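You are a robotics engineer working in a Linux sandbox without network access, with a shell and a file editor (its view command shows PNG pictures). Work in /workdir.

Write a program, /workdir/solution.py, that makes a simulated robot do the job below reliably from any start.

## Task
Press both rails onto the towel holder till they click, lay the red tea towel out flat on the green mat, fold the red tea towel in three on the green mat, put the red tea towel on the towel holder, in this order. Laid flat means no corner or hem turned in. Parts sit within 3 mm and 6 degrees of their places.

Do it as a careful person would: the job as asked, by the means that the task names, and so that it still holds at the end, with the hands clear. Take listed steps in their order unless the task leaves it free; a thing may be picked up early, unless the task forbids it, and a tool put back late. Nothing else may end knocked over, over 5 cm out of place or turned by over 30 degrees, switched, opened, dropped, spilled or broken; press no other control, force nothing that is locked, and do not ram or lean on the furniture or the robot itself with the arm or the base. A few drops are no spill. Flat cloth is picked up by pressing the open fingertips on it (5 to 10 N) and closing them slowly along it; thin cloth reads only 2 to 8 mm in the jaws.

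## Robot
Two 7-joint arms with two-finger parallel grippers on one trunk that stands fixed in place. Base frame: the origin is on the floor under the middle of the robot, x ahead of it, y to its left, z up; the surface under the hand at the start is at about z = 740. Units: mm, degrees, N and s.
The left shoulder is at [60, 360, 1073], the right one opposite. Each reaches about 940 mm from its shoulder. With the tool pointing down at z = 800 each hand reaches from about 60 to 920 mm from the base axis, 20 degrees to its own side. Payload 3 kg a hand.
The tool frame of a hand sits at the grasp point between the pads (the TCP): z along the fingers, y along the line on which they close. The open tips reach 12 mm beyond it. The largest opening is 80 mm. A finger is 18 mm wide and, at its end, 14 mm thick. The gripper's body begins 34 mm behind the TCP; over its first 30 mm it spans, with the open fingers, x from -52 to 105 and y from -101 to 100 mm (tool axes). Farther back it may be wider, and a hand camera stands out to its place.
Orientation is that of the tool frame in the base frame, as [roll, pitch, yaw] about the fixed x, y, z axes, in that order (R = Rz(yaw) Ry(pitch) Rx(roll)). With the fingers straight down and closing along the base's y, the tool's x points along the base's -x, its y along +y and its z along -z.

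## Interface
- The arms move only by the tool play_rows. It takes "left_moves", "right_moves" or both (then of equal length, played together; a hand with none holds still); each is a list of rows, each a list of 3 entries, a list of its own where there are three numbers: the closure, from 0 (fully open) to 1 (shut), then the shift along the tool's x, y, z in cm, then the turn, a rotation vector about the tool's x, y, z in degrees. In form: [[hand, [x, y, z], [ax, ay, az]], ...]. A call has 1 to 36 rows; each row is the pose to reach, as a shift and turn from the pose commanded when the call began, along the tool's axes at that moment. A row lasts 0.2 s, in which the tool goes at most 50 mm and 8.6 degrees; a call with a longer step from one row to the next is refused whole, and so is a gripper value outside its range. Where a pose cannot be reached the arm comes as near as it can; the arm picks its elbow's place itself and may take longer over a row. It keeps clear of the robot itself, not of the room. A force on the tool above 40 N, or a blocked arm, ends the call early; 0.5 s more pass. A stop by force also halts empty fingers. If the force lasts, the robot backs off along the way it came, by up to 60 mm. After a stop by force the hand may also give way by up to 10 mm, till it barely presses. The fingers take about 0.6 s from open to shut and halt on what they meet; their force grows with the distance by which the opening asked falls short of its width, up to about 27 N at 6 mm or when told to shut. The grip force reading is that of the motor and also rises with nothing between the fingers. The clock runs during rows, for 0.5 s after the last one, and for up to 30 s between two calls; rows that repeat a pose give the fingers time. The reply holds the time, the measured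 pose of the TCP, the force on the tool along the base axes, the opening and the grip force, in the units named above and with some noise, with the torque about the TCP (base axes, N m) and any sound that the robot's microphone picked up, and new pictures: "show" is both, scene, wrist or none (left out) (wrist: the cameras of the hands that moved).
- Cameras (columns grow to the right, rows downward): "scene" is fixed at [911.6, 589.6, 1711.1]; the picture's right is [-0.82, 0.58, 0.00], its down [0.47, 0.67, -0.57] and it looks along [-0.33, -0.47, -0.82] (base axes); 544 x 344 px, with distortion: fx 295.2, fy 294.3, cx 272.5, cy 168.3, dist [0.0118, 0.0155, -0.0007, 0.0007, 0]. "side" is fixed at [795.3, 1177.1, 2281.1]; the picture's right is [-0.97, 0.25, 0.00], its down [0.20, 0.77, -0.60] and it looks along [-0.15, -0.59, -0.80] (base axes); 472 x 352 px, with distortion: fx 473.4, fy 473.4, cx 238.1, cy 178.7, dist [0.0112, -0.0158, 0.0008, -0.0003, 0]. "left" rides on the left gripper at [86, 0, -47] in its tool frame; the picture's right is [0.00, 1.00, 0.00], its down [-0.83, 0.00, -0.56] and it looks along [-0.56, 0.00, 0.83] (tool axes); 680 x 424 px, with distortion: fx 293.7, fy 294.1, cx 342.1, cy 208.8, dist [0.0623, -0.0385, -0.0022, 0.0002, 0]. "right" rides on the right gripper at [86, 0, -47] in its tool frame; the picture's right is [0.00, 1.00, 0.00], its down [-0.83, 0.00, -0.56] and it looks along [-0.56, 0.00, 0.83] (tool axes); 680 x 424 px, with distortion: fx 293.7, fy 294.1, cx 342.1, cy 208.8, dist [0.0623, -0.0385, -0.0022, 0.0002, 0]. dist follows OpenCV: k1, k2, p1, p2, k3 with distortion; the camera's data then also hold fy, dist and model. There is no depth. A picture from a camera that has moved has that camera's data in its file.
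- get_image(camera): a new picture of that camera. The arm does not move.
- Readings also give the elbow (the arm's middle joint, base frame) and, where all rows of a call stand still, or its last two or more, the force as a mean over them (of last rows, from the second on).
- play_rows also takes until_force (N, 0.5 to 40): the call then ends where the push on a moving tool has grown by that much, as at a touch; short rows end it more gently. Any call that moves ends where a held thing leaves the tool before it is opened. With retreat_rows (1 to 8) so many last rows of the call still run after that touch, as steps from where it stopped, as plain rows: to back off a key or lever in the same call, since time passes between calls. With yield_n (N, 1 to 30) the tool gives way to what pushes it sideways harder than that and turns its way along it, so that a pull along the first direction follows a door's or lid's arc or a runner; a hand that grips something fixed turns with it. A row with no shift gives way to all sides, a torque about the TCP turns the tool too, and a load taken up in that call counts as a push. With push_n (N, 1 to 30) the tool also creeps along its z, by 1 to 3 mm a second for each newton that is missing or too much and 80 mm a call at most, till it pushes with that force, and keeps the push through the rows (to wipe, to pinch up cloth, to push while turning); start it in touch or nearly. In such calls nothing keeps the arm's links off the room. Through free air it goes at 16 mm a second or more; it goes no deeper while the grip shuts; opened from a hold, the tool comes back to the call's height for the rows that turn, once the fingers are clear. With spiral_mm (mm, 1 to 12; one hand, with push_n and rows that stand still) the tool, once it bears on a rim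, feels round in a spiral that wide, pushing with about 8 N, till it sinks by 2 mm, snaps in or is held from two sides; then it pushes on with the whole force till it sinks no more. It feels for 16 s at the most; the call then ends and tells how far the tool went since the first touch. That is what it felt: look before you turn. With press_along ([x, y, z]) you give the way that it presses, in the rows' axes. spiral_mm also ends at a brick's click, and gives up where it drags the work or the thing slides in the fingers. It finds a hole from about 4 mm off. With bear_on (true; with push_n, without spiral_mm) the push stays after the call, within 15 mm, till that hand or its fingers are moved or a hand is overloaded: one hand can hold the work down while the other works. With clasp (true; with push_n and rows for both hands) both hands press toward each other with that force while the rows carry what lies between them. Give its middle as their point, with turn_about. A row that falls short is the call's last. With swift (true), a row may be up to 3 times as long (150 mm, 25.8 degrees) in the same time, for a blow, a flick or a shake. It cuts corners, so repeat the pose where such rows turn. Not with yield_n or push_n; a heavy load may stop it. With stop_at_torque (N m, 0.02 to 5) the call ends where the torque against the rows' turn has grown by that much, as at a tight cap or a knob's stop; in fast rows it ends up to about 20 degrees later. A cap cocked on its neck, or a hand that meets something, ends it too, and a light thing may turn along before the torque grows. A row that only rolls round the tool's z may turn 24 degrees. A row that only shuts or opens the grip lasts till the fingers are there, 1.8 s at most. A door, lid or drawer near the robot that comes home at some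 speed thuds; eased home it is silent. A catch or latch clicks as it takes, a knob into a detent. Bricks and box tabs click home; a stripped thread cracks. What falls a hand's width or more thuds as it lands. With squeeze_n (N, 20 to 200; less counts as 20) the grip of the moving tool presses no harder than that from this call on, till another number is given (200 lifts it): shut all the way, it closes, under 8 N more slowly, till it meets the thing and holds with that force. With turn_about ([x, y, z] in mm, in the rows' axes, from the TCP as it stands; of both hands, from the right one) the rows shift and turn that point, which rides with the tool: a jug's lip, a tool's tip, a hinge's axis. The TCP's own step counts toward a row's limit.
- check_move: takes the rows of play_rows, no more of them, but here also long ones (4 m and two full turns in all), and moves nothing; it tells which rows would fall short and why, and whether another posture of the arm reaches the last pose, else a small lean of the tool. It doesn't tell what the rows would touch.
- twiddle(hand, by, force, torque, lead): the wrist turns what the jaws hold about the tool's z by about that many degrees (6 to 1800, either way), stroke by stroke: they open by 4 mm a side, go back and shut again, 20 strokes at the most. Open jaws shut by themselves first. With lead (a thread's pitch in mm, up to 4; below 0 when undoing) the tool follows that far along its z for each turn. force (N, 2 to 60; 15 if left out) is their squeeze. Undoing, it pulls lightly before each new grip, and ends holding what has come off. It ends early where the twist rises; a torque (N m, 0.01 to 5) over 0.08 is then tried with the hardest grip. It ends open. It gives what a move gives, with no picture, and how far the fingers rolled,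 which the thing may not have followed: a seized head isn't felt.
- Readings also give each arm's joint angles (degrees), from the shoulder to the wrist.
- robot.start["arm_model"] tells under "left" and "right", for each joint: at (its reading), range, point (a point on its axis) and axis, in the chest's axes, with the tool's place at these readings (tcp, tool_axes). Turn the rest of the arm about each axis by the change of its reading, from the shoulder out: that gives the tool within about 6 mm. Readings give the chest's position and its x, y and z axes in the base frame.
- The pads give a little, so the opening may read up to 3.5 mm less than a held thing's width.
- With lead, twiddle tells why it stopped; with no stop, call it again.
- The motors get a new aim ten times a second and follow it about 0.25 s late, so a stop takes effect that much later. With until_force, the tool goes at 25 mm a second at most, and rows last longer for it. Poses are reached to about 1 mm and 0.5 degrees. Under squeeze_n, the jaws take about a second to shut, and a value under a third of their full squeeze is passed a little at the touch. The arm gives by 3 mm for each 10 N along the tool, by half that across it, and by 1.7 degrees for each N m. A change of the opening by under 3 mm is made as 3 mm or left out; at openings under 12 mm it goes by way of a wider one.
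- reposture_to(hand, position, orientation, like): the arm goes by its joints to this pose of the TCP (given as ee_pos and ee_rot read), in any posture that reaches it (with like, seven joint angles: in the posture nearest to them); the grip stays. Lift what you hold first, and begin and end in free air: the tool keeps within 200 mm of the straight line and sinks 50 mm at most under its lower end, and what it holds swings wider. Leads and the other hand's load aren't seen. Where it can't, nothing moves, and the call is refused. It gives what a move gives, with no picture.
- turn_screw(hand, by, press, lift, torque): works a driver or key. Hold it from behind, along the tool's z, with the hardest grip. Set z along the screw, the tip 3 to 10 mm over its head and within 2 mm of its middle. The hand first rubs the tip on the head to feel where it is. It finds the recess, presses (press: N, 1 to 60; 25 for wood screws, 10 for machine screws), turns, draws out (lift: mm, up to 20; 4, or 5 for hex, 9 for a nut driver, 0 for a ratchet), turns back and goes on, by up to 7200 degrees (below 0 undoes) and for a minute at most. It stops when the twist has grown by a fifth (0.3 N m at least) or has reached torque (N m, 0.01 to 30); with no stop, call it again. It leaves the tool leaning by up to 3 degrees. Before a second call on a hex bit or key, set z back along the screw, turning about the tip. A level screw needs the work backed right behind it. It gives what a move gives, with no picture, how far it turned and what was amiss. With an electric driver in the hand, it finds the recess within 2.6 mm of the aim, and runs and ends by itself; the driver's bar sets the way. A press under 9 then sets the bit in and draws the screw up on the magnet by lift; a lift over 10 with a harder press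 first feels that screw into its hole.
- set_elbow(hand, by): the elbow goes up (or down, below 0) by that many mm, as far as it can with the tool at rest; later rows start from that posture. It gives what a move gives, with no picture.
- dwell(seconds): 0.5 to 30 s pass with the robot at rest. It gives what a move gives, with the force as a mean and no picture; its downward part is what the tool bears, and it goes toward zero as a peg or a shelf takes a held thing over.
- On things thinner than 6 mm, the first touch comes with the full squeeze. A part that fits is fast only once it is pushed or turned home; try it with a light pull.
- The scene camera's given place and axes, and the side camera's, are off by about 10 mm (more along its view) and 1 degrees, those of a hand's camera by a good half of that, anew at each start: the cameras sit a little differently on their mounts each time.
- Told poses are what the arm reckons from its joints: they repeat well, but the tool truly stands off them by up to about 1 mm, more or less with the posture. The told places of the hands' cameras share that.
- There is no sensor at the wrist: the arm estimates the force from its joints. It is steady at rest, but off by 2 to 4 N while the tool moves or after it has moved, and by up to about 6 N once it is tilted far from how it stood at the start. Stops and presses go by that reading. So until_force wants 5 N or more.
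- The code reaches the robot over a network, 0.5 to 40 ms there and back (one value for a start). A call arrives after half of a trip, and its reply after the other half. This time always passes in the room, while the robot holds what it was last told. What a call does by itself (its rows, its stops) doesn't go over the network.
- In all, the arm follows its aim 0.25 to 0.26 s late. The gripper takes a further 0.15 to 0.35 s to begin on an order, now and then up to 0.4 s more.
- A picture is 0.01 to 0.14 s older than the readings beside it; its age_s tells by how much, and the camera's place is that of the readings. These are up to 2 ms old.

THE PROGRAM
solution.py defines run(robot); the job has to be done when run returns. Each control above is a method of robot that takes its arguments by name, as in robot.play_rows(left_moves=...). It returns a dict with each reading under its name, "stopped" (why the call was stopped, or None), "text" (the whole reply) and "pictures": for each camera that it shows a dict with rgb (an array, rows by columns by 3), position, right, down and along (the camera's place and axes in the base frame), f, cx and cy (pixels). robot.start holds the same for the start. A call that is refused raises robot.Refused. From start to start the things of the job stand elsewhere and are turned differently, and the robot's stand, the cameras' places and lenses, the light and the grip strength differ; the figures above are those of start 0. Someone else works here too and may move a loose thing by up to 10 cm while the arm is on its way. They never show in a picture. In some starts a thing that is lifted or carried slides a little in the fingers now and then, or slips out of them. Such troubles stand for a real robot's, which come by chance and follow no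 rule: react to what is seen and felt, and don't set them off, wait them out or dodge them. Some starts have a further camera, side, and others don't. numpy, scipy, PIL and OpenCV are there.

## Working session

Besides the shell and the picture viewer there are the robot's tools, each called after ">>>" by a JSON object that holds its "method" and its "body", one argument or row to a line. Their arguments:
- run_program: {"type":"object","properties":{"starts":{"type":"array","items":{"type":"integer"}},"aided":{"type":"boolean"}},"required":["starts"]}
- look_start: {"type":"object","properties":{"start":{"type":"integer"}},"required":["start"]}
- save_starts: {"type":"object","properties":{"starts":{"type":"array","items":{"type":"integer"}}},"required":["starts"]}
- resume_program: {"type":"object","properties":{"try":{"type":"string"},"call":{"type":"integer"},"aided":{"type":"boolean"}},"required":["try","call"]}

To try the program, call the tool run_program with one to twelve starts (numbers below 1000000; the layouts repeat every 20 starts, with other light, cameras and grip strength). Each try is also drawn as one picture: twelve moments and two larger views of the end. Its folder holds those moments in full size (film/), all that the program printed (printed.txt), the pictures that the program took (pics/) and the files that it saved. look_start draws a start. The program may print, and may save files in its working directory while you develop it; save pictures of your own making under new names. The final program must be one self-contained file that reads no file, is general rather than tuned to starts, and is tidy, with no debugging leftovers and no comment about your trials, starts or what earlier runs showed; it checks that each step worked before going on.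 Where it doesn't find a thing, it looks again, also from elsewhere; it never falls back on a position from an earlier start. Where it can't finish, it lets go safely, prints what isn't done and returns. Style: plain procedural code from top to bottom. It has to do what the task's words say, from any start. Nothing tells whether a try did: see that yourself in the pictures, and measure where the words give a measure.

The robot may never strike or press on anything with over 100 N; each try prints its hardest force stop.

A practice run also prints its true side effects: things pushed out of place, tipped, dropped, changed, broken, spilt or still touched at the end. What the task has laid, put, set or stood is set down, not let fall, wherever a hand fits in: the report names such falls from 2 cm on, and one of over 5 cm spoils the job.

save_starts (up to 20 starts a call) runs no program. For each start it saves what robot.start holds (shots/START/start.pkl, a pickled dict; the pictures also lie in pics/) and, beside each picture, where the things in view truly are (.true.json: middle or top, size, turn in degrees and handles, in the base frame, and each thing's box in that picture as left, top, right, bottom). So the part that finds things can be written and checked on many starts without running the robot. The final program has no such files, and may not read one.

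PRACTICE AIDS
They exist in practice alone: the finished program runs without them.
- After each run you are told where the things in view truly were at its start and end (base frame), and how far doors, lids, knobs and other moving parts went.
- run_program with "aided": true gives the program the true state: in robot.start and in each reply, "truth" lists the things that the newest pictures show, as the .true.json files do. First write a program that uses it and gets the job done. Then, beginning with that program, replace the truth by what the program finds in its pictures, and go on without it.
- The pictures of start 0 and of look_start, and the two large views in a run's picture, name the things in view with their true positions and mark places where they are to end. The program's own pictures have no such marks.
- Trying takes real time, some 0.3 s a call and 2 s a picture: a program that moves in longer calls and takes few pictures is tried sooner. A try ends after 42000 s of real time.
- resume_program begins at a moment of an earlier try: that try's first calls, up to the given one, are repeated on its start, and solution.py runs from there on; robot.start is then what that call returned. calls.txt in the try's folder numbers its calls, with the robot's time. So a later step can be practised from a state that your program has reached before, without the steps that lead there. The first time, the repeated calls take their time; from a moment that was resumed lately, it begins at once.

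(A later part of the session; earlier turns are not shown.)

```bash
cd /workdir && cat src/50_cloth_vision.py src/60_cloth.py src/90_run.py
```

```text
# ---------------------------------------------------------------- seeing the towel

def spot_towel(view, z=TABLE + 2):
    """The towel from above: its patch, its rim and the run of its stripes."""
    middle = state['mat']['xy']
    grid = plan_grid(middle + [-212, -660], middle + [480, 640], 1.5)
    level = levels(view, grid, z)
    red = cv2.morphologyEx((level < RED).astype(np.uint8), cv2.MORPH_OPEN, disc(3))
    patches = blobs(cv2.morphologyEx(red, cv2.MORPH_CLOSE, disc(13)), 2500)
    if not patches:
        return None
    mask = patches[0]
    blue = np.nan_to_num(plan(view, 'logs', grid, z)[..., 2])
    core = cv2.erode(red, disc(5)).astype(np.float32)
    red_blue = cv2.blur(blue * core, (31, 31)) / np.maximum(cv2.blur(core, (31, 31)), 1e-3)
    white = (blue > red_blue + 1.0) & (level < 0.25)
    mask = mask | (white & (cv2.dilate(mask.astype(np.uint8), disc(11)) > 0))
    mask = cv2.morphologyEx(mask.astype(np.uint8), cv2.MORPH_CLOSE, disc(5))
    contour = max(cv2.findContours(mask, cv2.RETR_EXTERNAL, cv2.CHAIN_APPROX_NONE)[0], key=len)
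    mask = cv2.fillPoly(np.zeros_like(mask), [contour], 1)
    rim = grid[contour[:, 0, 1], contour[:, 0, 0]]
    run = np.r_[0, np.cumsum(np.linalg.norm(np.diff(rim, axis=0), axis=1))]
    rim = np.stack([np.interp(np.arange(0, run[-1], 2.0), run, rim[:, k]) for k in (0, 1)], 1)
    slope = np.gradient(smooth(np.nan_to_num(level)))
    points = grid[mask > 0]
    return {'grid': grid, 'mask': mask, 'rim': rim, 'points': points, 'xy': points.mean(0),
            'area': len(points) * 1.5 ** 2, 'level': level,
            'stripes': -(slope[0] + 1j * slope[1]) ** 2 * cv2.erode(mask, disc(7)),
            'cut_off': np.isnan(level[cv2.dilate(mask, disc(7)) > 0]).sum() > 20}


def cells_of(towel, points):
    cells = np.rint((points - towel['grid'][0, 0]) / 1.5).astype(int)
    return (np.clip(cells[..., 0], 0, towel['mask'].shape[0] - 1), np.clip(cells[..., 1], 0, towel['mask'].shape[1] - 1))


def stripe_run(towel, xy, radius):
    """Heading of the stripes round a place, and how well they agree on it (0 to 1)."""
    near = towel['points'][np.linalg.norm(towel['points'] - xy, axis=1) < radius]
    votes = towel['stripes'][cells_of(towel, near)]
    return np.degrees(np.angle(votes.sum())) / 2, abs(votes.sum()) / (np.abs(votes).sum() + 1e-9)


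def true_corners(towel):
    """Corners of the rim where one hem runs with the stripes and the other across them."""
    rim = towel['rim']
    back, ahead = np.roll(rim, 18, 0) - rim, np.roll(rim, -18, 0) - rim
    sharpness = np.sum(back * ahead, 1) / (np.linalg.norm(back, axis=1) * np.linalg.norm(ahead, axis=1) + 1e-9)
    corners = []
    for k in np.argsort(-sharpness):
        if sharpness[k] < -0.5:
            break
        around = np.roll(rim, 26 - k, 0)[:53]
        if sharpness[k] < np.roll(sharpness, 10 - k)[:21].max():
            continue
        middles = [around[:22].mean(0), around[31:].mean(0)]
        sides = [np.linalg.eigh(np.cov(part.T))[1][:, 1] for part in (around[:22], around[31:])]
        sides = [side * np.sign(side @ (middle - rim[k])) for side, middle in zip(sides, middles)]
        if abs(sides[0] @ sides[1]) > 0.5:
            continue
        xy = middles[0] + sides[0] * np.linalg.solve(np.c_[sides[0], -sides[1]], middles[1] - middles[0])[0]
        inside = xy + 28 * (sides[0] + sides[1])
        if not towel['mask'][cells_of(towel, inside)] or np.linalg.norm(xy - rim[k]) > 9:
            continue
        beyond = xy + np.array([20 * sides[0] - 6 * sides[1], 20 * sides[1] - 6 * sides[0]])
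        if np.isnan(towel['level'][cells_of(towel, beyond)]).any():
            continue
        stripes, agreement = stripe_run(towel, inside, 30)
        long, short = sorted(sides, key=lambda side: -abs(side @ way(stripes)))
        misfit = abs(nearest_turn(heading(long) - stripes, 0)) + abs(nearest_turn(heading(short) - stripes - 90, 0))
        if misfit < 30 and agreement > 0.55:
            inward = way(heading(long) + 90)
            corners.append({'xy': xy, 'long': long, 'inward': inward * np.sign(inward @ short), 'misfit': misfit})
    return corners


def outline_box(towel):
    """Middle, length, width and heading of the smallest rectangle round the towel."""
    middle, size, angle = cv2.minAreaRect(towel['rim'].astype(np.float32))
    return np.array(middle), max(size), min(size), angle + 90 * (size[1] > size[0])


def off_mat(towel):
    """By how much the towel stands out over the mat's edge."""
    mat = state['mat']
    local = (towel['rim'] - mat['xy']) @ np.array([way(mat['yaw']), way(mat['yaw'] + 90)]).T
    return (np.abs(local) - mat['size'][:2] / 2).max()


def lies_flat(towel):
    _, length, breadth, _ = outline_box(towel)
    return (len(true_corners(towel)) == 4 and towel['area'] > 0.945 * LONG * SHORT
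            and towel['area'] > 0.92 * length * breadth and off_mat(towel) < 2)


def lies_folded(towel):
    _, length, breadth, _ = outline_box(towel)
    return (SHORT - 22 < length < SHORT + 22 and LONG / 3 - 18 < breadth < LONG / 3 + 25
            and towel['area'] > 0.85 * length * breadth)


def look_at_towel(robot, xy, hand='left', yaw=0, z=TABLE + 2):
    """The whole towel, seen from above its middle; it is sought all over the table if need be."""
    elsewhere = [state['mat']['xy'] + [0, y] for y in (0, 330, -330)]
    towel = None
    for _ in range(5):
        towel = spot_towel(look(robot, hand, xy, yaw, 470), z)
        if towel and np.linalg.norm(towel['xy'] - xy) < (45 if towel['cut_off'] else 110):
            break
        if not towel and not elsewhere:
            break
        xy = towel['xy'] if towel else elsewhere.pop(0)
        hand = 'left' if xy[1] > -130 else 'right'
    return towel


def clear_of_holder(xy, yaw):
    """Whether a hand that pinches there keeps its fingers off the board and its body off the rails."""
    board = state['board']
    local = (np.reshape(xy, (-1, 2)) - board['xy']) @ np.array([way(board['yaw']), way(board['yaw'] + 90)]).T
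    clear = np.all(np.abs(local) < [105, 45], 1) | np.any(np.abs(local) > np.array(BOARD[:2]) / 2 + 48, 1)
    for rail in state['rails']:
        for along in np.linspace(-BAR[0] / 2, BAR[0] / 2, 9):
            offset = rail['xy'] + along * way(rail['yaw']) - np.reshape(xy, (-1, 2))
            clear &= (np.abs(offset @ way(yaw) + 26) > 90) | (np.abs(offset @ way(yaw + 90)) > 113)
    return clear


def pinch_spot(towel, hand, wanted, yaw, freedom, turn_cost):
    """The place and yaw nearest to the wanted ones at which both open fingertips land on cloth."""
    near = towel['points'][np.linalg.norm(towel['points'] - wanted, axis=1) < 130][::3]
    best = None
    for turn in np.arange(-freedom, freedom + 1, 15):
        tips = np.array([a * way(yaw + turn) + b * way(yaw + turn + 90) for a in (-7, 7) for b in (-37, -31, 0, 31, 37)])
        fits = towel['mask'][cells_of(towel, near[:, None] + tips)].all(1) & clear_of_holder(near, yaw + turn)
        costs = np.where(fits, np.linalg.norm(near - wanted, axis=1) + turn_cost * abs(turn), np.inf)
        if fits.any() and (best is None or costs.min() < best[0]):
            best = costs.min(), near[costs.argmin()], yaw + turn
    if best and spare_reach(hand, at(best[1], TABLE + 14), pitched(hand, at(best[1], TABLE + 14), best[2])) > -8:
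        return best[1:]
    return None


def hem_grips(towel, last_held):
    """Two pinches that span one long hem, and the way along x to lay it down; None if no hem shows."""
    corners, choices = true_corners(towel), []
    for corner in corners:
        along = (towel['points'] - corner['xy']) @ corner['long']
        aside = np.abs((towel['points'] - corner['xy']) @ corner['inward'])
        reach = along - 0.5 * aside - 1.2 * np.maximum(aside - 0.06 * along, 0)
        end = towel['points'][np.argmax(np.where(along < LONG + 15, reach, -np.inf))]
        span = np.linalg.norm(end - corner['xy'])
        run = unit(end - corner['xy'])
        if not 330 < span < LONG + 25 or run @ corner['long'] < 0.9:
            continue
        mates = [other for other in corners if np.linalg.norm(other['xy'] - end) < 40 and other['long'] @ run < -0.8]
        inward = way(heading(run) + 90) * np.sign(way(heading(run) + 90) @ corner['inward'])
        ends = [corner, mates[0] if mates else {'xy': end, 'long': -run, 'inward': inward}]
        ends.sort(key=lambda item: -item['xy'][1])
        hem_yaw = heading(ends[0]['xy'] - ends[1]['xy']) - 90
        grips = {hand: pinch_spot(towel, hand, item['xy'] + 42 * item['long'] + 10 * item['inward'],
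                                  nearest_turn(heading(item['long']) + 90, hem_yaw), 30, 0.6)
                 for hand, item in zip(HANDS, ends)}
        if not all(grips.values()) or np.linalg.norm(grips['left'][0] - grips['right'][0]) < 280:
            continue
        middle = (ends[0]['xy'] + ends[1]['xy']) / 2
        clean = bool(mates) and mates[0]['inward'] @ inward > 0.7
        merit = min(span, LONG - 15) + 50 * clean - corner['misfit']
        merit += 0 if last_held is None else 0.3 * min(np.linalg.norm(middle - last_held), SHORT)
        choices.append((merit, {'grips': grips, 'ends': ends, 'clean': clean, 'onward': -np.sign(inward @ way(hem_yaw))}))
    return max(choices, key=lambda choice: choice[0])[1] if choices else None


# ---------------------------------------------------------------- handling the towel

def holds_cloth(hand):
    return gap(hand) > 1.0 and state['opening'][hand] == 0


def surface(xy):
    return BOARD_TOP if np.all(np.abs(on_board(xy)) < np.array(BOARD[:2]) / 2) else TABLE


def pinch(robot, spots, slides=None, opening=60):
    """Presses the open fingertips on the cloth at (xy, yaw), slides them if asked, and shuts them along it."""
    above, routes = {}, {}
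    for hand, (xy, yaw) in spots.items():
        touch = at(xy, surface(xy) + 15)
        axes = pitched(hand, touch, yaw)
        touch[:2] -= 12 * axes[:2, 2]
        above[hand] = touch + [0, 0, 95], axes, opening
        routes[hand] = [(touch + [0, 0, 24], axes), (touch + [0, 0, 8], axes), (touch, axes)]
    go(robot, **above)
    travel(robot, **routes)
    rows = {}
    for hand in spots:
        position, axes = pose(hand)
        slide = at(slides[hand], 0) if slides else np.zeros(3)
        rows[hand] = [(position + s * slide, axes, width) for s, width in
                      ((0, opening), (0, opening), (0.5, opening), (1, opening), (1, 0), (1, 0))]
    play(robot, rows, push_n=8)
    travel(robot, rest=1, **{hand: [(pose(hand)[0] + [0, 0, 12], pose(hand)[1])] for hand in spots})
    return all(holds_cloth(hand) for hand in spots)


def smooth_out(robot, slides, opening=62):
    """Opens the pinches with the fingertips pressed on the cloth, so that they draw the pleats out again."""
    rows = {}
    for hand, slide in slides.items():
        position, axes = pose(hand)
        rows[hand] = [(position + s * at(slide, 0), axes, s * opening) for s in (0, 0, 0.25, 0.5, 0.75, 1, 1, 1)]
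    play(robot, rows, push_n=5)
    travel(robot, **{hand: [(pose(hand)[0] + [0, 0, 15], pose(hand)[1]), (pose(hand)[0] + [0, 0, 80], pose(hand)[1])]
                     for hand in slides})


def put_down(robot):
    """Lowers to the table whatever cloth is still held, clear of the holder, and opens both hands."""
    for hand in HANDS:
        position, axes = pose(hand)
        if holds_cloth(hand) and position[2] > TABLE + 45:
            xy = np.array([position[0], max(position[1], state['mat']['xy'][1] - 130)])
            low = at(xy, TABLE + 35)
            travel(robot, **{hand: [(at(xy, position[2]), axes),
                                    (low, pitched(hand, low, heading(-axes[:2, 0])))]})
        if state['opening'][hand] == 0:
            let_go(robot, [hand], 60)


def grip_tip(robot, hand, towel, toward):
    """Pinches the part of the towel that stands out farthest that way."""
    for attempt in range(3):
        tip = towel['points'][np.argmax(towel['points'] @ toward)]
        inward = unit(towel['points'][np.linalg.norm(towel['points'] - tip, axis=1) < 60].mean(0) - tip)
        spot = pinch_spot(towel, hand, tip + (10 + 25 * attempt) * inward, easy_yaw(hand, tip) / 2, 75, 0.08)
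        if spot and pinch(robot, {hand: spot}, opening=60 + 6 * attempt):
            return True
        if spot:
            let_go(robot, [hand], 60)
        go(robot, **{hand: viewpoint(hand, tip + 60 * inward, 0, 400)})
        towel = spot_towel(photo(robot, hand))
        if not towel:
            break
    return False


def hang_and_trail(robot, hand):
    """Lets the towel hang from one hand, then lays it in a band along the mat; returns where the band begins."""
    middle = state['mat']['xy']
    side = 1 if hand == 'left' else -1
    begin = np.array([min(middle[0] - 40, 540), middle[1] / 2 - 50 if hand == 'left' else 170])
    position, axes = pose(hand)
    high, low = at(begin, 1275), at(begin + [0, side * (510 if hand == 'left' else 290)], 785)
    lifted = at(position, 1050) + 0.3 * at(begin - position[:2], 0)
    if not travel(robot, rest=3, **{hand: [(position + [0, 0, 60], axes), (lifted, leaning(hand, lifted, 0)),
                                           (high, leaning(hand, high, 0))]}) or not holds_cloth(hand):
        return None
    travel(robot, **{hand: [(low, down(0))]})
    return begin if holds_cloth(hand) else None


def side_by_side(middle, z, half, yaw, turns, level=False):
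    """Poses of both hands either side of a place, each turned by its own angle from `yaw`."""
    poses = []
    for hand, side in zip(HANDS, (1, -1)):
        position = at(middle + side * half * way(yaw + 90), z)
        poses.append((position, (pitched if level else leaning)(hand, position, yaw + turns[hand])))
    return poses


def hang_and_lay(robot, half, turns, y, onward, hem_x, top=1062):
    """Lifts what both hands hold till it hangs free, and lays it by drawing it along x; False if it slipped."""
    left, right = pose('left')[0], pose('right')[0]
    middle, yaw = (left + right)[:2] / 2, heading(left - right) - 90
    now = np.linalg.norm((left - right)[:2]) / 2
    begin = np.array([hem_x - onward * 318, y])
    route = [side_by_side(middle + s * (begin - middle), z, now + t * (half - now), yaw * (1 - r), turns)
             for s, z, t, r in ((0.1, 840, 0, 0.1), (0.45, 960, 0, 0.5), (0.85, top + 15, 0.3, 1), (1, top, 1, 1))]
    travel(robot, step=40, rest=3, **dict(zip(HANDS, zip(*route))))
    if not all(holds_cloth(hand) for hand in HANDS):
        return False
    route = [side_by_side(np.array([hem_x - onward * back, y]), z, half, 0, turns, level=True)
             for back, z in ((40, 777), (0, 758))]
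    travel(robot, step=35, **dict(zip(HANDS, zip(*route))))
    return all(holds_cloth(hand) for hand in HANDS)


def shake_out(robot, towel, attempt):
    """Hangs the towel by one tip after another, then lays it stretched between the last two."""
    middle = state['mat']['xy']
    hand = 'left' if towel['xy'][1] > middle[1] - 120 else 'right'
    outward = towel['rim'] - towel['xy']
    bias = way(90 + 130 * attempt) if hand == 'left' else way(90)
    if not grip_tip(robot, hand, towel, unit(outward[np.argmax(np.linalg.norm(outward, axis=1) + 0.3 * outward @ bias)])):
        return
    begin = hang_and_trail(robot, hand)
    put_down(robot)
    if begin is None or hand == 'right':
        return
    towel = look_at_towel(robot, begin + [0, 230])
    if not towel or not grip_tip(robot, 'left', towel, np.array([0, -1.0])):
        return
    begin = hang_and_trail(robot, 'left')
    if begin is None:
        return
    go(robot, right=viewpoint('right', begin + [0, 90], 0, 400))
    towel = spot_towel(photo(robot, 'right'))
    if not towel or not grip_tip(robot, 'right', towel, np.array([0, -1.0])):
        return
    left, right = pose('left'), pose('right')
    half = min(np.linalg.norm(left[0] - right[0]) / 2, 225)
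    yaw = heading(left[0] - right[0]) - 90
    turns = {'left': 0, 'right': heading(-right[1][:2, 0]) - yaw}
    hang_and_lay(robot, half, turns, middle[1] + 80, -1, middle[0] - 130)


def lay_by_hem(robot, hem):
    """Takes a long hem near both ends, and lays the towel on the mat from it; returns where that hem lies."""
    grips, middle = hem['grips'], state['mat']['xy']
    span = grips['left'][0] - grips['right'][0]
    slides = {hand: 28 * way(yaw + 90) * -side for (hand, (_, yaw)), side in zip(grips.items(), (1, -1))}
    if not pinch(robot, grips, slides):
        return None
    half = np.linalg.norm(span) / 2 - 28
    if hem['clean']:
        margins = [(grips[hand][0] - end['xy']) @ end['long'] for hand, end in zip(HANDS, hem['ends'])]
        half = max(half, (LONG - sum(margins)) / 2 - 34)
    place = middle + [hem['onward'] * (SHORT / 2 - 10), 12 if hem['clean'] else 50]
    if not hang_and_lay(robot, half, {hand: 0 for hand in HANDS}, place[1], hem['onward'], place[0]):
        return None
    smooth_out(robot, {'left': (0, 30), 'right': (0, -30)})
    return place


def spread_towel(robot):
    """Works the towel till it lies flat on the mat; returns how it lies then."""
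    xy, last_held, shakes, hems = state['mat']['xy'] + [-30, 300], None, 0, 0
    for _ in range(12):
        towel = look_at_towel(robot, xy)
        if not towel or lies_flat(towel):
            return towel
        hem = hem_grips(towel, last_held) if hems < 4 else None
        if hem:
            last_held, hems = lay_by_hem(robot, hem), hems + 1
        else:
            shake_out(robot, towel, shakes)
            last_held, shakes, hems = None, shakes + 1, 0
        put_down(robot)
        xy = state['mat']['xy'] + [0, 40]
    return None


def fold_plan(towel):
    """For each hand the pinch at a third of a long hem and the hem's far end, chosen for the easiest reach."""
    corners = [corner['xy'] for corner in true_corners(towel)]
    corners.sort(key=lambda xy: xy[0])
    hems = [sorted(corners[:2], key=lambda xy: xy[1]), sorted(corners[2:], key=lambda xy: xy[1])]
    across = unit(sum(hems[1]) - sum(hems[0]))
    plans = []
    for order in (1, -1):
        for hands in (HANDS, HANDS[::-1]):
            ways = {hand: [xy + inward * 11 * across for xy in hem[::order]]
                    for hand, hem, inward in zip(hands, hems, (1, -1))}
            ways = {hand: ((2 * first + last) / 3, last) for hand, (first, last) in ways.items()}
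            spare = min(spare_reach(hand, at(xy, z), down(0, -12))
                        for hand, places in ways.items() for xy in places for z in (TABLE + 14, TABLE + 90))
            clear = all(clear_of_holder(places[1] + 25 * unit(places[1] - places[0]), 0)[0] for places in ways.values())
            plans.append((min(spare, 25) + 100 * clear + 3 * order, ways))
    return max(plans, key=lambda item: item[0])[1]


def fold_towel(robot, towel):
    """Lifts the towel along the line at a third of its length, and swings that line over onto the far hem."""
    ways = fold_plan(towel)
    onward = unit(sum(last - first for first, last in ways.values()))
    yaw = nearest_turn(heading(onward) + 90, 0)
    if not pinch(robot, {hand: (first, yaw) for hand, (first, _) in ways.items()}, {hand: 28 * onward for hand in ways}):
        return False
    routes = {}
    for hand, (first, last) in ways.items():
        hinge, radius = (first + last) / 2, np.linalg.norm(last - first) / 2 - 28
        places = [at(hinge - onward * radius * way(angle)[0] * stretch, TABLE + 14 + radius * way(angle)[1] * stretch)
                  for angle, stretch in ((25, 1), (45, 1), (68, 1), (90, 1), (112, 0.97), (135, 0.95), (157, 0.95))]
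        places.append(at(hinge + onward * (radius - 5), TABLE + 23))
        routes[hand] = [(place, pitched(hand, place, yaw)) for place in places]
    travel(robot, step=26, **routes)
    if not all(holds_cloth(hand) for hand in HANDS):
        return False
    here = {hand: pose(hand) for hand in HANDS}
    play(robot, {hand: [(position + at(onward * shift, rise), axes, 30) for shift, rise in
                        ((0, 0), (15, 1), (30, 2), (45, 3), (55, 20), (55, 60))]
                 for hand, (position, axes) in here.items()})
    return True


def run(robot):
    state.update(readings=robot.start, opening={hand: 80 for hand in HANDS}, clicks=0, tints={},
                 mount={hand: np.zeros(6) for hand in HANDS})
    if not survey(robot):
        return print('no survey')
    if not mount_rails(robot):
        return print('rails failed')
    home = dict(state['board'])
    if not clear_mat(robot):
        return print('slide failed')
    towel = spread_towel(robot)
    if not towel:
        return print('not flat')
    if not fold_towel(robot, towel):
        put_down(robot)
        return print('fold failed')
    towel = look_at_towel(robot, state['mat']['xy'])
    print('folded', lies_folded(towel), np.round(outline_box(towel)[1:]))
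```

```bash
cd /workdir && cat dev/hooks.py dev/off.py dev/mont.py dev/mont2.py; ls runs; ls runs/* | head -60; ls /tmp/t*.py
```

```text
# ======== development hooks (not part of the final program)
import pickle as _pk, time as _tm, functools as _ft, traceback as _tb
_D = {'n': 0, 'depth': 0, 't0': _tm.time()}
def _fmt(x, d=0):
    if isinstance(x, np.ndarray): return str(np.round(x, 1).tolist()) if x.size < 8 else '<a>'
    if isinstance(x, (float, np.floating)): return '%.1f' % x
    if isinstance(x, dict): return '{' + ' '.join('%s:%s' % (k, _fmt(v, d + 1)) for k, v in x.items() if k not in ('grid', 'mask', 'rim', 'points', 'level', 'stripes', 'size', 'edge', 'swell', 'ends')) + '}'
    if isinstance(x, (list, tuple)): return '(' + ' '.join(_fmt(v, d + 1) for v in x) + ')'
    return str(x) if isinstance(x, (str, int, bool, np.bool_, type(None), np.integer)) else ''
def _log(*a):
    with open('log.txt', 'a') as f: f.write('%6.1f %4d ' % (state.get('readings', {}).get('time_s', 0), _tm.time() - _D['t0']) + '  ' * _D['depth'] + ' '.join(map(str, a)) + '\n')
def _trace(name):
    fn = globals()[name]
    @_ft.wraps(fn)
    def w(*a, **k):
        _log('>', name, _fmt(a[1:])[:170]); _D['depth'] += 1
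        try: r = fn(*a, **k)
        finally: _D['depth'] -= 1
        _log('<', name, _fmt(r)[:260], 'w', gap('left'), gap('right')); return r
    globals()[name] = w
for _n in TRACE:
    if _n in globals(): _trace(_n)
_play = play
def play(robot, rows, **o):
    r = _play(robot, rows, **o); R = state['readings']; _D['calls'] = _D.get('calls', 0) + 1
    odd = [l[:150] for l in R['text'].splitlines() if l.startswith('heard') or 'short' in l or 'reach' in l]
    miss = max(np.linalg.norm(pose(h)[0] - p[-1][0]) for h, p in rows.items())
    if odd or R['stopped'] or miss > 5 or 'push_n' in o:
        _log('! call', _D['calls'], o, *['%s %s F%s w%s' % (h[0], _fmt(pose(h)[0]), _fmt(np.array(R[h + '_contact_force'])), gap(h)) for h in rows], 'miss %.0f' % miss, (R['stopped'] or '')[:90], odd)
    return r
def photo(robot, hand):
    r = robot.get_image(camera=hand); pic = r['pictures'][hand]; _D['n'] += 1; _D['calls'] = _D.get('calls', 0) + 1
    keep = {k: v for k, v in state.items() if k != 'readings'}
    _pk.dump(dict(pic=pic, hand=hand, pose=pose(hand), gap=gap(hand), truth=r.get('truth'), state=keep), open('v%02d.pkl' % _D['n'], 'wb'))
    T = [t for t in r.get('truth') or [] if t['name'] == 'red tea towel']
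    _log('photo', 'v%02d' % _D['n'], hand, 'call', _D['calls'], *([T[0].get('lies_open'), np.array(T[0].get('own_corners', [])).astype(int).tolist()] if T else []))
    return make_view(pic, hand, *pose(hand), gap(hand))
_run = run
def run(robot):
    try: _run(robot)
    except Exception: _log(_tb.format_exc()); print(_tb.format_exc()[-400:])
import pickle, glob, time, sys, os, re
exec(''.join(open(f).read() for f in sorted(glob.glob('/workdir/src/[1-8]*.py'))))
np.set_printoptions(precision=1, suppress=True)
def V(run, n, keep=False):
    d = pickle.load(open(f'/workdir/runs/{run}/v{n:02d}.pkl', 'rb'))
    if not keep: state.update(d['state'])
    v = make_view(d['pic'], d['hand'], *d['pose'], d['gap']); v['truth'] = d['truth']; v['pose'] = d['pose']; return v
def T(v, name): return [x for x in v['truth'] if x['name'] == name]
def grid_of(ims, cols, w=None):
    if w: ims = [cv2.resize(i, (w, int(w * ims[0].shape[0] / ims[0].shape[1])), interpolation=cv2.INTER_AREA) for i in ims]
    while len(ims) % cols: ims.append(ims[0] * 0)
    cv2.imwrite('/tmp/a.png', np.vstack([np.hstack(ims[i:i + cols]) for i in range(0, len(ims), cols)]))
def shown(v, tag=''):
    im = np.array(v['rgb'][..., ::-1]); im[np.isnan(v['tint'])] //= 2; cv2.putText(im, tag, (4, 24), 0, .9, (0, 255, 255), 2); return im
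import sys, glob, pickle, cv2, numpy as np, os
d = sys.argv[1]; cols = int(sys.argv[2]) if len(sys.argv) > 2 else 3; w = int(sys.argv[3]) if len(sys.argv) > 3 else 560
pat = sys.argv[4:] or ['*']
fs = sorted(set(f for p in pat for f in glob.glob(f'{d}/{p}.pkl')), key=os.path.getmtime)
ims = []
for f in fs:
    im = pickle.load(open(f, 'rb'))['pic']['rgb'][..., ::-1]
    im = cv2.resize(im, (w, int(w * .63)), interpolation=cv2.INTER_AREA); cv2.putText(im, os.path.basename(f)[:-4], (3, 16), 0, .55, (0, 255, 255), 1); ims.append(im)
while len(ims) % cols: ims.append(ims[0] * 0)
cv2.imwrite('/tmp/a.png', np.vstack([np.hstack(ims[i:i + cols]) for i in range(0, len(ims), cols)]))
# usage: mont2.py runprefix width name1 name2 ...   (one row a start)
import sys, glob, pickle, cv2, numpy as np, os, re
w = int(sys.argv[2]); rows = []
ds = sorted([d for p in sys.argv[1].split(',') for d in glob.glob(f'runs/{p}*')], key=lambda d: (d.split('_')[0], int(re.findall(r'start(\d+)', d)[0])))
cells = []
for d in ds:
    for n in sys.argv[3:]:
        f = f'{d}/{n}.pkl'
        if os.path.exists(f): im = pickle.load(open(f, 'rb'))['pic']['rgb'][..., ::-1]
        elif os.path.exists(f'{d}/{n}.png'): im = cv2.imread(f'{d}/{n}.png')
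        else: im = np.zeros((63, 100, 3), np.uint8)
        s = min(w / im.shape[1], w * .63 / im.shape[0]); im = cv2.resize(im, None, fx=s, fy=s, interpolation=cv2.INTER_AREA)
        c = np.zeros((int(w * .63) + 1, w + 1, 3), np.uint8); c[:im.shape[0], :im.shape[1]] = im
        cv2.putText(c, d.split('start')[1] + ' ' + n, (3, 16), 0, .55, (0, 255, 255), 1); cells.append(c)
k = len(sys.argv) - 3; cols = k * max(1, 1850 // (w * k))
while len(cells) % cols: cells.append(cells[0] * 0)
cv2.imwrite('/tmp/a.png', np.vstack([np.hstack(cells[i:i + cols]) for i in range(0, len(cells), cols)]))
002_start0
003_start0
004_start1
004_start2
004_start3
004_start4
005_start0
005_start1
005_start2
005_start3
005_start4
005_start5
005_start6
005_start7
006_start7
007_start0
007_start1
007_start11
007_start12
007_start14
007_start16
007_start17
007_start18
007_start19
007_start3
007_start6
007_start8
008_start7
009_start7
010_start7
011_start7
012_start0
012_start1
012_start14
012_start19
012_start2
012_start3
012_start4
012_start5
012_start6
012_start7
012_start8
012_start9
runs/002_start0:
a.pkl
b.pkl
c.pkl
calls.txt
d.pkl
e.pkl
film
film.png
pics
printed.txt
solution.py

runs/003_start0:
a.pkl
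b.pkl
c.pkl
calls.txt
d.pkl
e.pkl
f.pkl
film
film.png
g.pkl
h0.pkl
h1.pkl
h2.pkl
h3.pkl
pics
printed.txt
solution.py

runs/004_start1:
a.pkl
b.pkl
c.pkl
calls.txt
d.pkl
e.pkl
f.pkl
film
film.png
pics
printed.txt
solution.py

runs/004_start2:
a.pkl
b.pkl
c.pkl
calls.txt
d.pkl
e.pkl
f.pkl
film
film.png
pics
printed.txt
solution.py

/tmp/t1.py
/tmp/t2.py
/tmp/t3.py
/tmp/t4.py
/tmp/t5.py
/tmp/t6.py
/tmp/t7.py
```

```bash
cd /workdir && for s in 0 3; do echo == $s; cut -c1-230 runs/012_start$s/log.txt | head -70; done
```

```text
== 0
   0.0    0 > survey ()
   1.7    6   photo v01 left call 2 0.21 [[473, 348, 741], [506, 261, 742], [362, 409, 741], [508, 469, 742]]
   1.7    7   photo v02 right call 3 0.21 [[473, 348, 741], [506, 261, 742], [362, 409, 741], [508, 469, 742]]
   5.4   18   photo v03 left call 5 0.21 [[473, 348, 741], [506, 261, 742], [362, 409, 741], [508, 469, 742]]
   5.4   19   photo v04 right call 6 0.21 [[473, 348, 741], [506, 261, 742], [362, 409, 741], [508, 469, 742]]
   9.4   31   photo v05 left call 8 0.21 [[473, 348, 741], [506, 261, 742], [362, 409, 741], [508, 469, 742]]
   9.4   32   photo v06 right call 9 0.21 [[473, 348, 741], [506, 261, 742], [362, 409, 741], [508, 469, 742]]
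   9.4   32 < survey True w 13.9 13.5
   9.4   32 > look_at_holder ()
  12.5   41   photo v07 right call 11 0.21 [[473, 348, 741], [506, 261, 742], [362, 409, 741], [508, 469, 742]]
  12.5   42 < look_at_holder True w 13.9 13.5
  12.5   42 > mount_rail ({xy:[453.1, -306.5] z:787.3 yaw:-139.5 support:0.6 feet:[0.7, -0.8]} 1)
  12.5   42   > take_bar (right {xy:[453.1, -306.5] z:787.3 yaw:-139.5 support:0.6 feet:[0.7, -0.8]} 0 40.5 787.0)
  14.7   48     photo v08 right call 13 0.21 [[473, 348, 741], [506, 261, 742], [362, 409, 741], [508, 469, 742]]
  14.7   48   < take_bar False w 13.9 43.6
  14.7   48 < mount_rail False w 13.9 43.6
  14.7   48 > look_at_holder ()
  16.4   53   photo v09 right call 15 0.21 [[473, 348, 741], [506, 261, 742], [362, 409, 741], [508, 469, 742]]
  16.4   54 < look_at_holder True w 13.9 13.5
  16.4   54 > mount_rail ({xy:[500.1, -361.6] z:787.6 yaw:-139.2 support:0.7 feet:[-0.7, 0.8]} -1)
  16.4   54   > take_bar (right {xy:[500.1, -361.6] z:787.6 yaw:-139.2 support:0.7 feet:[-0.7, 0.8]} 0 40.8 787.0)
  18.5   60     photo v10 right call 17 0.21 [[473, 348, 741], [506, 261, 742], [362, 409, 741], [508, 469, 742]]
  22.4   72   < take_bar True w 13.9 18.2
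  24.8   83   > set_down (right 769.0)
  26.0   88     ! call 23 {'until_force': 6} r [542.9, -410.0, 800.3] F[-1.7, -0.1, -0.3] w18.2 miss 31 stopped in row 4 (right hand): the force on the tool changed by as much as was asked; the  []
  26.0   88   < set_down 800.3 w 13.9 18.2
  27.1   92   > set_down (right 769.0)
  28.3   97     ! call 25 {'until_force': 6} r [540.7, -409.0, 800.1] F[-0.7, 0.3, -0.5] w18.2 miss 31 stopped in row 3 (right hand): the force on the tool changed by as much as was asked; the  []
  28.3   97   < set_down 800.1 w 13.9 18.2
  29.4  101   > set_down (right 769.0)
  30.7  107     ! call 27 {'until_force': 6} r [543.5, -411.0, 799.8] F[-2.9, -0.4, -0.7] w18.2 miss 31 stopped in row 3 (right hand): the force on the tool changed by as much as was asked; the  []
  30.7  107   < set_down 799.8 w 13.9 18.2
  31.8  111   > set_down (right 769.0)
  33.0  116     ! call 29 {'until_force': 6} r [544.2, -409.3, 799.8] F[-1.7, -0.1, -1.0] w18.2 miss 31 stopped in row 3 (right hand): the force on the tool changed by as much as was asked; the  []
  33.0  116   < set_down 799.8 w 13.9 18.2
  34.1  120   > set_down (right 769.0)
  35.3  125     ! call 31 {'until_force': 6} r [540.3, -410.9, 799.8] F[-0.8, 1.1, -1.3] w18.2 miss 31 stopped in row 4 (right hand): the force on the tool changed by as much as was asked; the  []
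  35.3  125   < set_down 799.8 w 13.9 18.2
  36.4  129   > set_down (right 769.0)
  37.6  134     ! call 33 {'until_force': 6} r [542.4, -407.7, 799.8] F[-1.7, 0.3, -0.4] w18.2 miss 31 stopped in row 3 (right hand): the force on the tool changed by as much as was asked; the  []
  37.6  134   < set_down 799.8 w 13.9 18.2
  38.7  139   > set_down (right 769.0)
  40.0  144     ! call 35 {'until_force': 6} r [542.1, -412.3, 799.4] F[-1.4, 1.6, 1.5] w18.2 miss 30 stopped in row 4 (right hand): the force on the tool changed by as much as was asked; the  []
  40.0  144   < set_down 799.4 w 13.9 18.2
  41.1  148   > set_down (right 769.0)
  42.3  153     ! call 37 {'until_force': 6} r [544.4, -409.9, 799.6] F[-1.1, 1.1, -0.1] w18.2 miss 31 stopped in row 3 (right hand): the force on the tool changed by as much as was asked; the  []
  42.3  153   < set_down 799.6 w 13.9 18.2
  43.4  157   > set_down (right 769.0)
  44.7  162     ! call 39 {'until_force': 6} r [540.2, -410.3, 797.9] F[-0.6, 1.2, -0.9] w18.2 miss 29 stopped in row 4 (right hand): the force on the tool changed by as much as was asked; the  []
  44.7  162   < set_down 797.9 w 13.9 18.2
  45.8  166   > set_down (right 769.0)
  47.1  171     ! call 41 {'until_force': 6} r [544.9, -406.7, 799.7] F[-1.4, 0.2, -1.3] w18.2 miss 31 stopped in row 4 (right hand): the force on the tool changed by as much as was asked; the  []
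  47.1  171   < set_down 799.7 w 13.9 18.2
  48.2  176   > set_down (right 769.0)
  49.5  181     ! call 43 {'until_force': 6} r [539.5, -412.4, 799.7] F[-1.6, -0.9, 0.1] w18.2 miss 31 stopped in row 4 (right hand): the force on the tool changed by as much as was asked; the  []
  49.5  181   < set_down 799.7 w 13.9 18.2
  50.9  186   > set_down (right 769.0)
  53.0  193     ! call 45 {'until_force': 6} r [509.2, -372.3, 785.2] F[-6.5, 2.0, 13.1] w18.2 miss 16 stopped in row 8 (right hand): the force on the tool changed by as much as was asked; the  []
  53.0  193   < set_down 785.2 w 13.9 18.2
  55.2  201 < mount_rail False w 13.9 43.9
  55.2  201 > look_at_holder ()
  57.1  207   photo v11 right call 49 0.21 [[473, 348, 741], [506, 261, 742], [362, 409, 741], [508, 469, 742]]
  57.1  208 < look_at_holder True w 13.9 13.9
  57.1  208 > mount_rail ({xy:[453.5, -306.6] z:788.6 yaw:-139.3 support:0.6 feet:[0.7, -0.8]} 1)
  57.1  208   > take_bar (right {xy:[453.5, -306.6] z:788.6 yaw:-139.3 support:0.6 feet:[0.7, -0.8]} 0 40.7 787.0)
  59.4  214     photo v12 right call 51 0.21 [[473, 348, 741], [506, 261, 742], [362, 409, 741], [508, 469, 742]]
  63.2  224   < take_bar True w 13.9 18.2
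  65.6  233   > set_down (right 769.0)
  67.4  242     ! call 57 {'until_force': 6} r [411.7, -257.3, 786.6] F[-1.7, -0.8, -2.9] w18.2 miss 18 stopped in row 6 (right hand): the force on the tool changed by as much as was asked; the  ['heard: snap']
  67.4  242   < set_down 786.6 w 13.9 18.2
== 3
   0.0    0 > survey ()
   1.8    7   photo v01 left call 2 0.22 [[396, 440, 741], [440, 370, 763], [303, 479, 786], [434, 582, 741]]
   1.8    8   photo v02 right call 3 0.22 [[396, 440, 741], [440, 370, 763], [303, 479, 786], [434, 582, 741]]
   5.5   20   photo v03 left call 5 0.22 [[396, 440, 741], [440, 370, 763], [303, 479, 786], [434, 582, 741]]
   5.5   21   photo v04 right call 6 0.22 [[396, 440, 741], [440, 370, 763], [303, 479, 786], [434, 582, 741]]
   9.6   33   photo v05 left call 8 0.22 [[396, 440, 741], [440, 370, 763], [303, 479, 786], [434, 582, 741]]
   9.6   34   photo v06 right call 9 0.22 [[396, 440, 741], [440, 370, 763], [303, 479, 786], [434, 582, 741]]
   9.6   35 < survey True w 14.1 14.2
   9.6   35 > look_at_holder ()
  12.4   43   photo v07 right call 11 0.22 [[396, 440, 741], [440, 370, 763], [303, 479, 786], [434, 582, 741]]
  14.1   48   photo v08 right call 13 0.22 [[396, 440, 741], [440, 370, 763], [303, 479, 786], [434, 582, 741]]
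  17.9   59   photo v09 right call 15 0.22 [[396, 440, 741], [440, 370, 763], [303, 479, 786], [434, 582, 741]]
  17.9   59 < look_at_holder True w 14.1 14.2
  17.9   59 > mount_rail ({xy:[454.9, -207.6] z:784.4 yaw:174.0 support:0.8 feet:[0.1, 1.0]} -1)
  17.9   59   > take_bar (right {xy:[454.9, -207.6] z:784.4 yaw:174.0 support:0.8 feet:[0.1, 1.0]} 0 -6.0 773.0)
  21.8   70     photo v10 right call 17 0.22 [[396, 440, 741], [440, 370, 763], [303, 479, 786], [434, 582, 741]]
  21.8   70   < take_bar False w 14.1 44.2
  21.8   70 < mount_rail False w 14.1 44.2
  21.8   70 > look_at_holder ()
  23.6   76   photo v11 right call 19 0.22 [[396, 440, 741], [440, 370, 763], [303, 479, 786], [434, 582, 741]]
  25.3   81   photo v12 right call 21 0.22 [[396, 440, 741], [440, 370, 763], [303, 479, 786], [434, 582, 741]]
  29.0   91   photo v13 right call 23 0.22 [[396, 440, 741], [440, 370, 763], [303, 479, 786], [434, 582, 741]]
  29.0   91 < look_at_holder True w 14.1 14.2
  29.0   91 > mount_rail ({xy:[454.7, -208.0] z:784.2 yaw:173.9 support:0.8 feet:[0.1, 1.0]} -1)
  29.0   91   > take_bar (right {xy:[454.7, -208.0] z:784.2 yaw:173.9 support:0.8 feet:[0.1, 1.0]} 0 -6.1 773.0)
  32.7  102     photo v14 right call 25 0.22 [[396, 440, 741], [440, 370, 763], [303, 479, 786], [434, 582, 741]]
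  32.7  102   < take_bar False w 14.1 44.2
  32.7  102 < mount_rail False w 14.1 44.2
  32.7  102 > look_at_holder ()
  34.5  108   photo v15 right call 27 0.22 [[396, 440, 741], [440, 370, 763], [303, 479, 786], [434, 582, 741]]
  36.2  113   photo v16 right call 29 0.22 [[396, 440, 741], [440, 370, 763], [303, 479, 786], [434, 582, 741]]
  40.0  123   photo v17 right call 31 0.22 [[396, 440, 741], [440, 370, 763], [303, 479, 786], [434, 582, 741]]
  40.0  124 < look_at_holder True w 14.1 14.2
  40.0  124 > mount_rail ({xy:[454.8, -207.8] z:784.7 yaw:174.1 support:0.8 feet:[-0.1, -1.0]} -1)
  40.0  124   > take_bar (right {xy:[454.8, -207.8] z:784.7 yaw:174.1 support:0.8 feet:[-0.1, -1.0]} 0 -5.9 773.0)
  43.7  132     photo v18 right call 33 0.22 [[396, 440, 741], [440, 370, 763], [303, 479, 786], [434, 582, 741]]
  43.7  132   < take_bar False w 14.1 44.2
  43.7  132 < mount_rail False w 14.1 44.2
  43.7  132 > look_at_holder ()
  45.5  138   photo v19 right call 35 0.22 [[396, 440, 741], [440, 370, 763], [303, 479, 786], [434, 582, 741]]
  47.3  143   photo v20 right call 37 0.22 [[396, 440, 741], [440, 370, 763], [303, 479, 786], [434, 582, 741]]
  51.1  153   photo v21 right call 39 0.22 [[396, 440, 741], [440, 370, 763], [303, 479, 786], [434, 582, 741]]
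  51.1  153 < look_at_holder True w 14.1 14.2
  51.1  153 > mount_rail ({xy:[454.9, -207.7] z:784.1 yaw:174.1 support:0.9 feet:[-0.1, -1.0]} -1)
  51.1  153   > take_bar (right {xy:[454.9, -207.7] z:784.1 yaw:174.1 support:0.9 feet:[-0.1, -1.0]} 0 -5.9 773.0)
  55.0  164     photo v22 right call 41 0.22 [[396, 440, 741], [440, 370, 763], [303, 479, 786], [434, 582, 741]]
  55.0  164   < take_bar False w 14.1 44.2
  55.0  164 < mount_rail False w 14.1 44.2
  55.0  164 > look_at_holder ()
  56.8  170   photo v23 right call 43 0.22 [[396, 440, 741], [440, 370, 763], [303, 479, 786], [434, 582, 741]]
  56.8  170 < look_at_holder True w 14.1 14.2
  56.8  170 > mount_rail ({xy:[454.2, -207.5] z:785.4 yaw:174.1 support:0.7 feet:[-0.1, -1.0]} -1)
  56.8  170   > take_bar (right {xy:[454.2, -207.5] z:785.4 yaw:174.1 support:0.7 feet:[-0.1, -1.0]} 0 -5.9 773.0)
  59.0  177     photo v24 right call 45 0.22 [[396, 440, 741], [440, 370, 763], [303, 479, 786], [434, 582, 741]]
  65.3  195   < take_bar False w 14.1 43.5
  65.3  195 < mount_rail False w 14.1 43.5
  65.3  195 > look_at_holder ()
  67.2  200   photo v25 right call 52 0.22 [[396, 440, 741], [440, 370, 763], [303, 479, 786], [434, 582, 741]]
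  67.2  201 < look_at_holder True w 14.1 13.5
  67.2  201 > stand_up ({xy:[438.5, -282.5] z:760.0 yaw:174.0 support:1.0 feet:[-0.1, -1.0]})
  67.2  201   > take_bar (right {xy:[438.5, -282.5] z:760.0 yaw:174.0 support:1.0 feet:[-0.1, -1.0]} -95.0 -5.9 760.0)
  70.0  209     photo v26 right call 54 0.22 [[396, 440, 741], [440, 370, 763], [303, 479, 786], [434, 582, 741]]
  70.0  209   < take_bar False w 14.1 43.5
  70.0  209 < stand_up None w 14.1 43.5
  70.0  209 > look_at_holder ()
  72.2  215   photo v27 right call 56 0.22 [[396, 440, 741], [440, 370, 763], [303, 479, 786], [434, 582, 741]]
  74.0  220   photo v28 right call 58 0.22 [[396, 440, 741], [440, 370, 763], [303, 479, 786], [434, 582, 741]]
  77.8  230   photo v29 right call 60 0.22 [[396, 440, 741], [440, 370, 763], [303, 479, 786], [434, 582, 741]]
  77.8  231 < look_at_holder True w 14.1 13.5
  77.8  231 > mount_rail ({xy:[455.0, -207.3] z:784.9 yaw:174.0 support:0.7 feet:[-0.1, -1.0]} -1)
```

View /workdir/start0/pics/000_side.png

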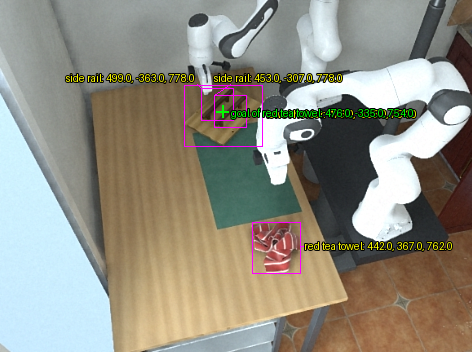

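```bash
cd /workdir && cat /tmp/t7.py; python3 dev/mont.py runs/012_start0 3 600 v02 v04 v06 v07 v08 v10
```

```text
exec(open('dev/off.py').read())
for s in (0,1,2,3,4,5,6,7,8,9,14,19):
    run=f'012_start{s}'; state.update(mount={h:np.zeros(6) for h in HANDS},tints={})
    l=[V(run,n,1) for n in (1,3,5)]; r=[V(run,n,1) for n in (2,4,6)]; learn_tints(l[0]); learn_tints(r[0])
    mat=spot_mat([l[0],r[0]]); b0=spot_board(r[0]); b=spot_board(r[1]); b2=spot_board(r[2]); tm=np.array(T(r[0],'green mat')[0]['top'][:2]); tb=T(r[1],'towel holder')[0]
    fit_boxes(r,[mat,b],(16,8,4),calibrate=True); m2=dict(mat); fit_boxes(l,[m2],(16,8,4),calibrate=True)
    r=[V(run,n,1) for n in (2,4,6)]; fit_boxes(r[1:2],[b],(8,4)); out=[]
    for v in r[1:]:
        for q in spot_rails(v,b['xy']):
            t=min(T(v,'side rail'),key=lambda t:np.linalg.norm(q['xy']-t['centre'][:2])); out.append('%s z%.0f s%.1f'%(q['xy']-t['centre'][:2],q['z'],q['swell']))
    g=plan_grid(tm+[-150,-760],tm+[200,-560],2); wall=np.nanmedian(levels(r[0],g,740),0); wy=g[0,np.argmax(wall>-0.15),1]-tm[1]
    print(s,[None if x is None else int(np.linalg.norm(x['xy']-tb['centre'][:2])) for x in (b0,b2)],'mat',mat['xy']-tm,m2['xy']-tm,'b',b['xy']-tb['centre'][:2],'%.1f'%nearest_turn(b['yaw']-tb['yaw']-90,0),*out,'wall',wy)
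```

View /tmp/a.png

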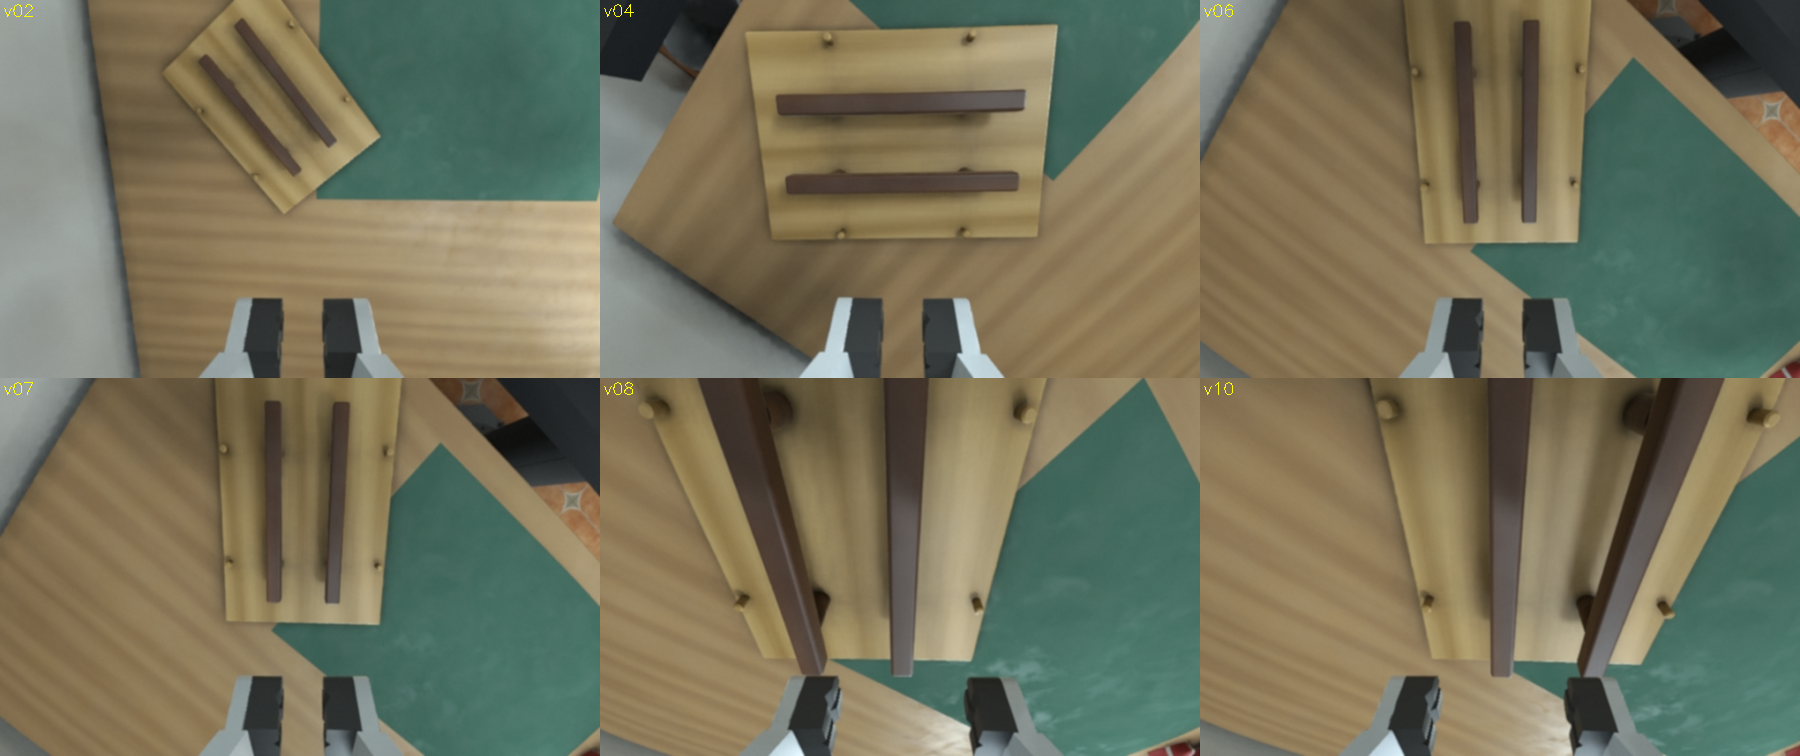

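```bash
cd /workdir; grep -l spiral runs/*/solution.py | tr '\n' ' '; for d in runs/004_start* runs/005_start*; do echo == $d; grep -i -E "spiral|felt|sank|drag|snap" $d/printed.txt | cut -c1-260 | head -4; done
```

```text
runs/007_start0/solution.py runs/007_start1/solution.py runs/007_start11/solution.py runs/007_start12/solution.py runs/007_start14/solution.py runs/007_start16/solution.py runs/007_start17/solution.py runs/007_start18/solution.py runs/007_start19/solution.py runs/007_start3/solution.py runs/007_start6/solution.py runs/007_start8/solution.py == runs/004_start1
== runs/004_start2
== runs/004_start3
== runs/004_start4
== runs/005_start0
== runs/005_start1
== runs/005_start2
== runs/005_start3
== runs/005_start4
== runs/005_start5
== runs/005_start6
== runs/005_start7
```

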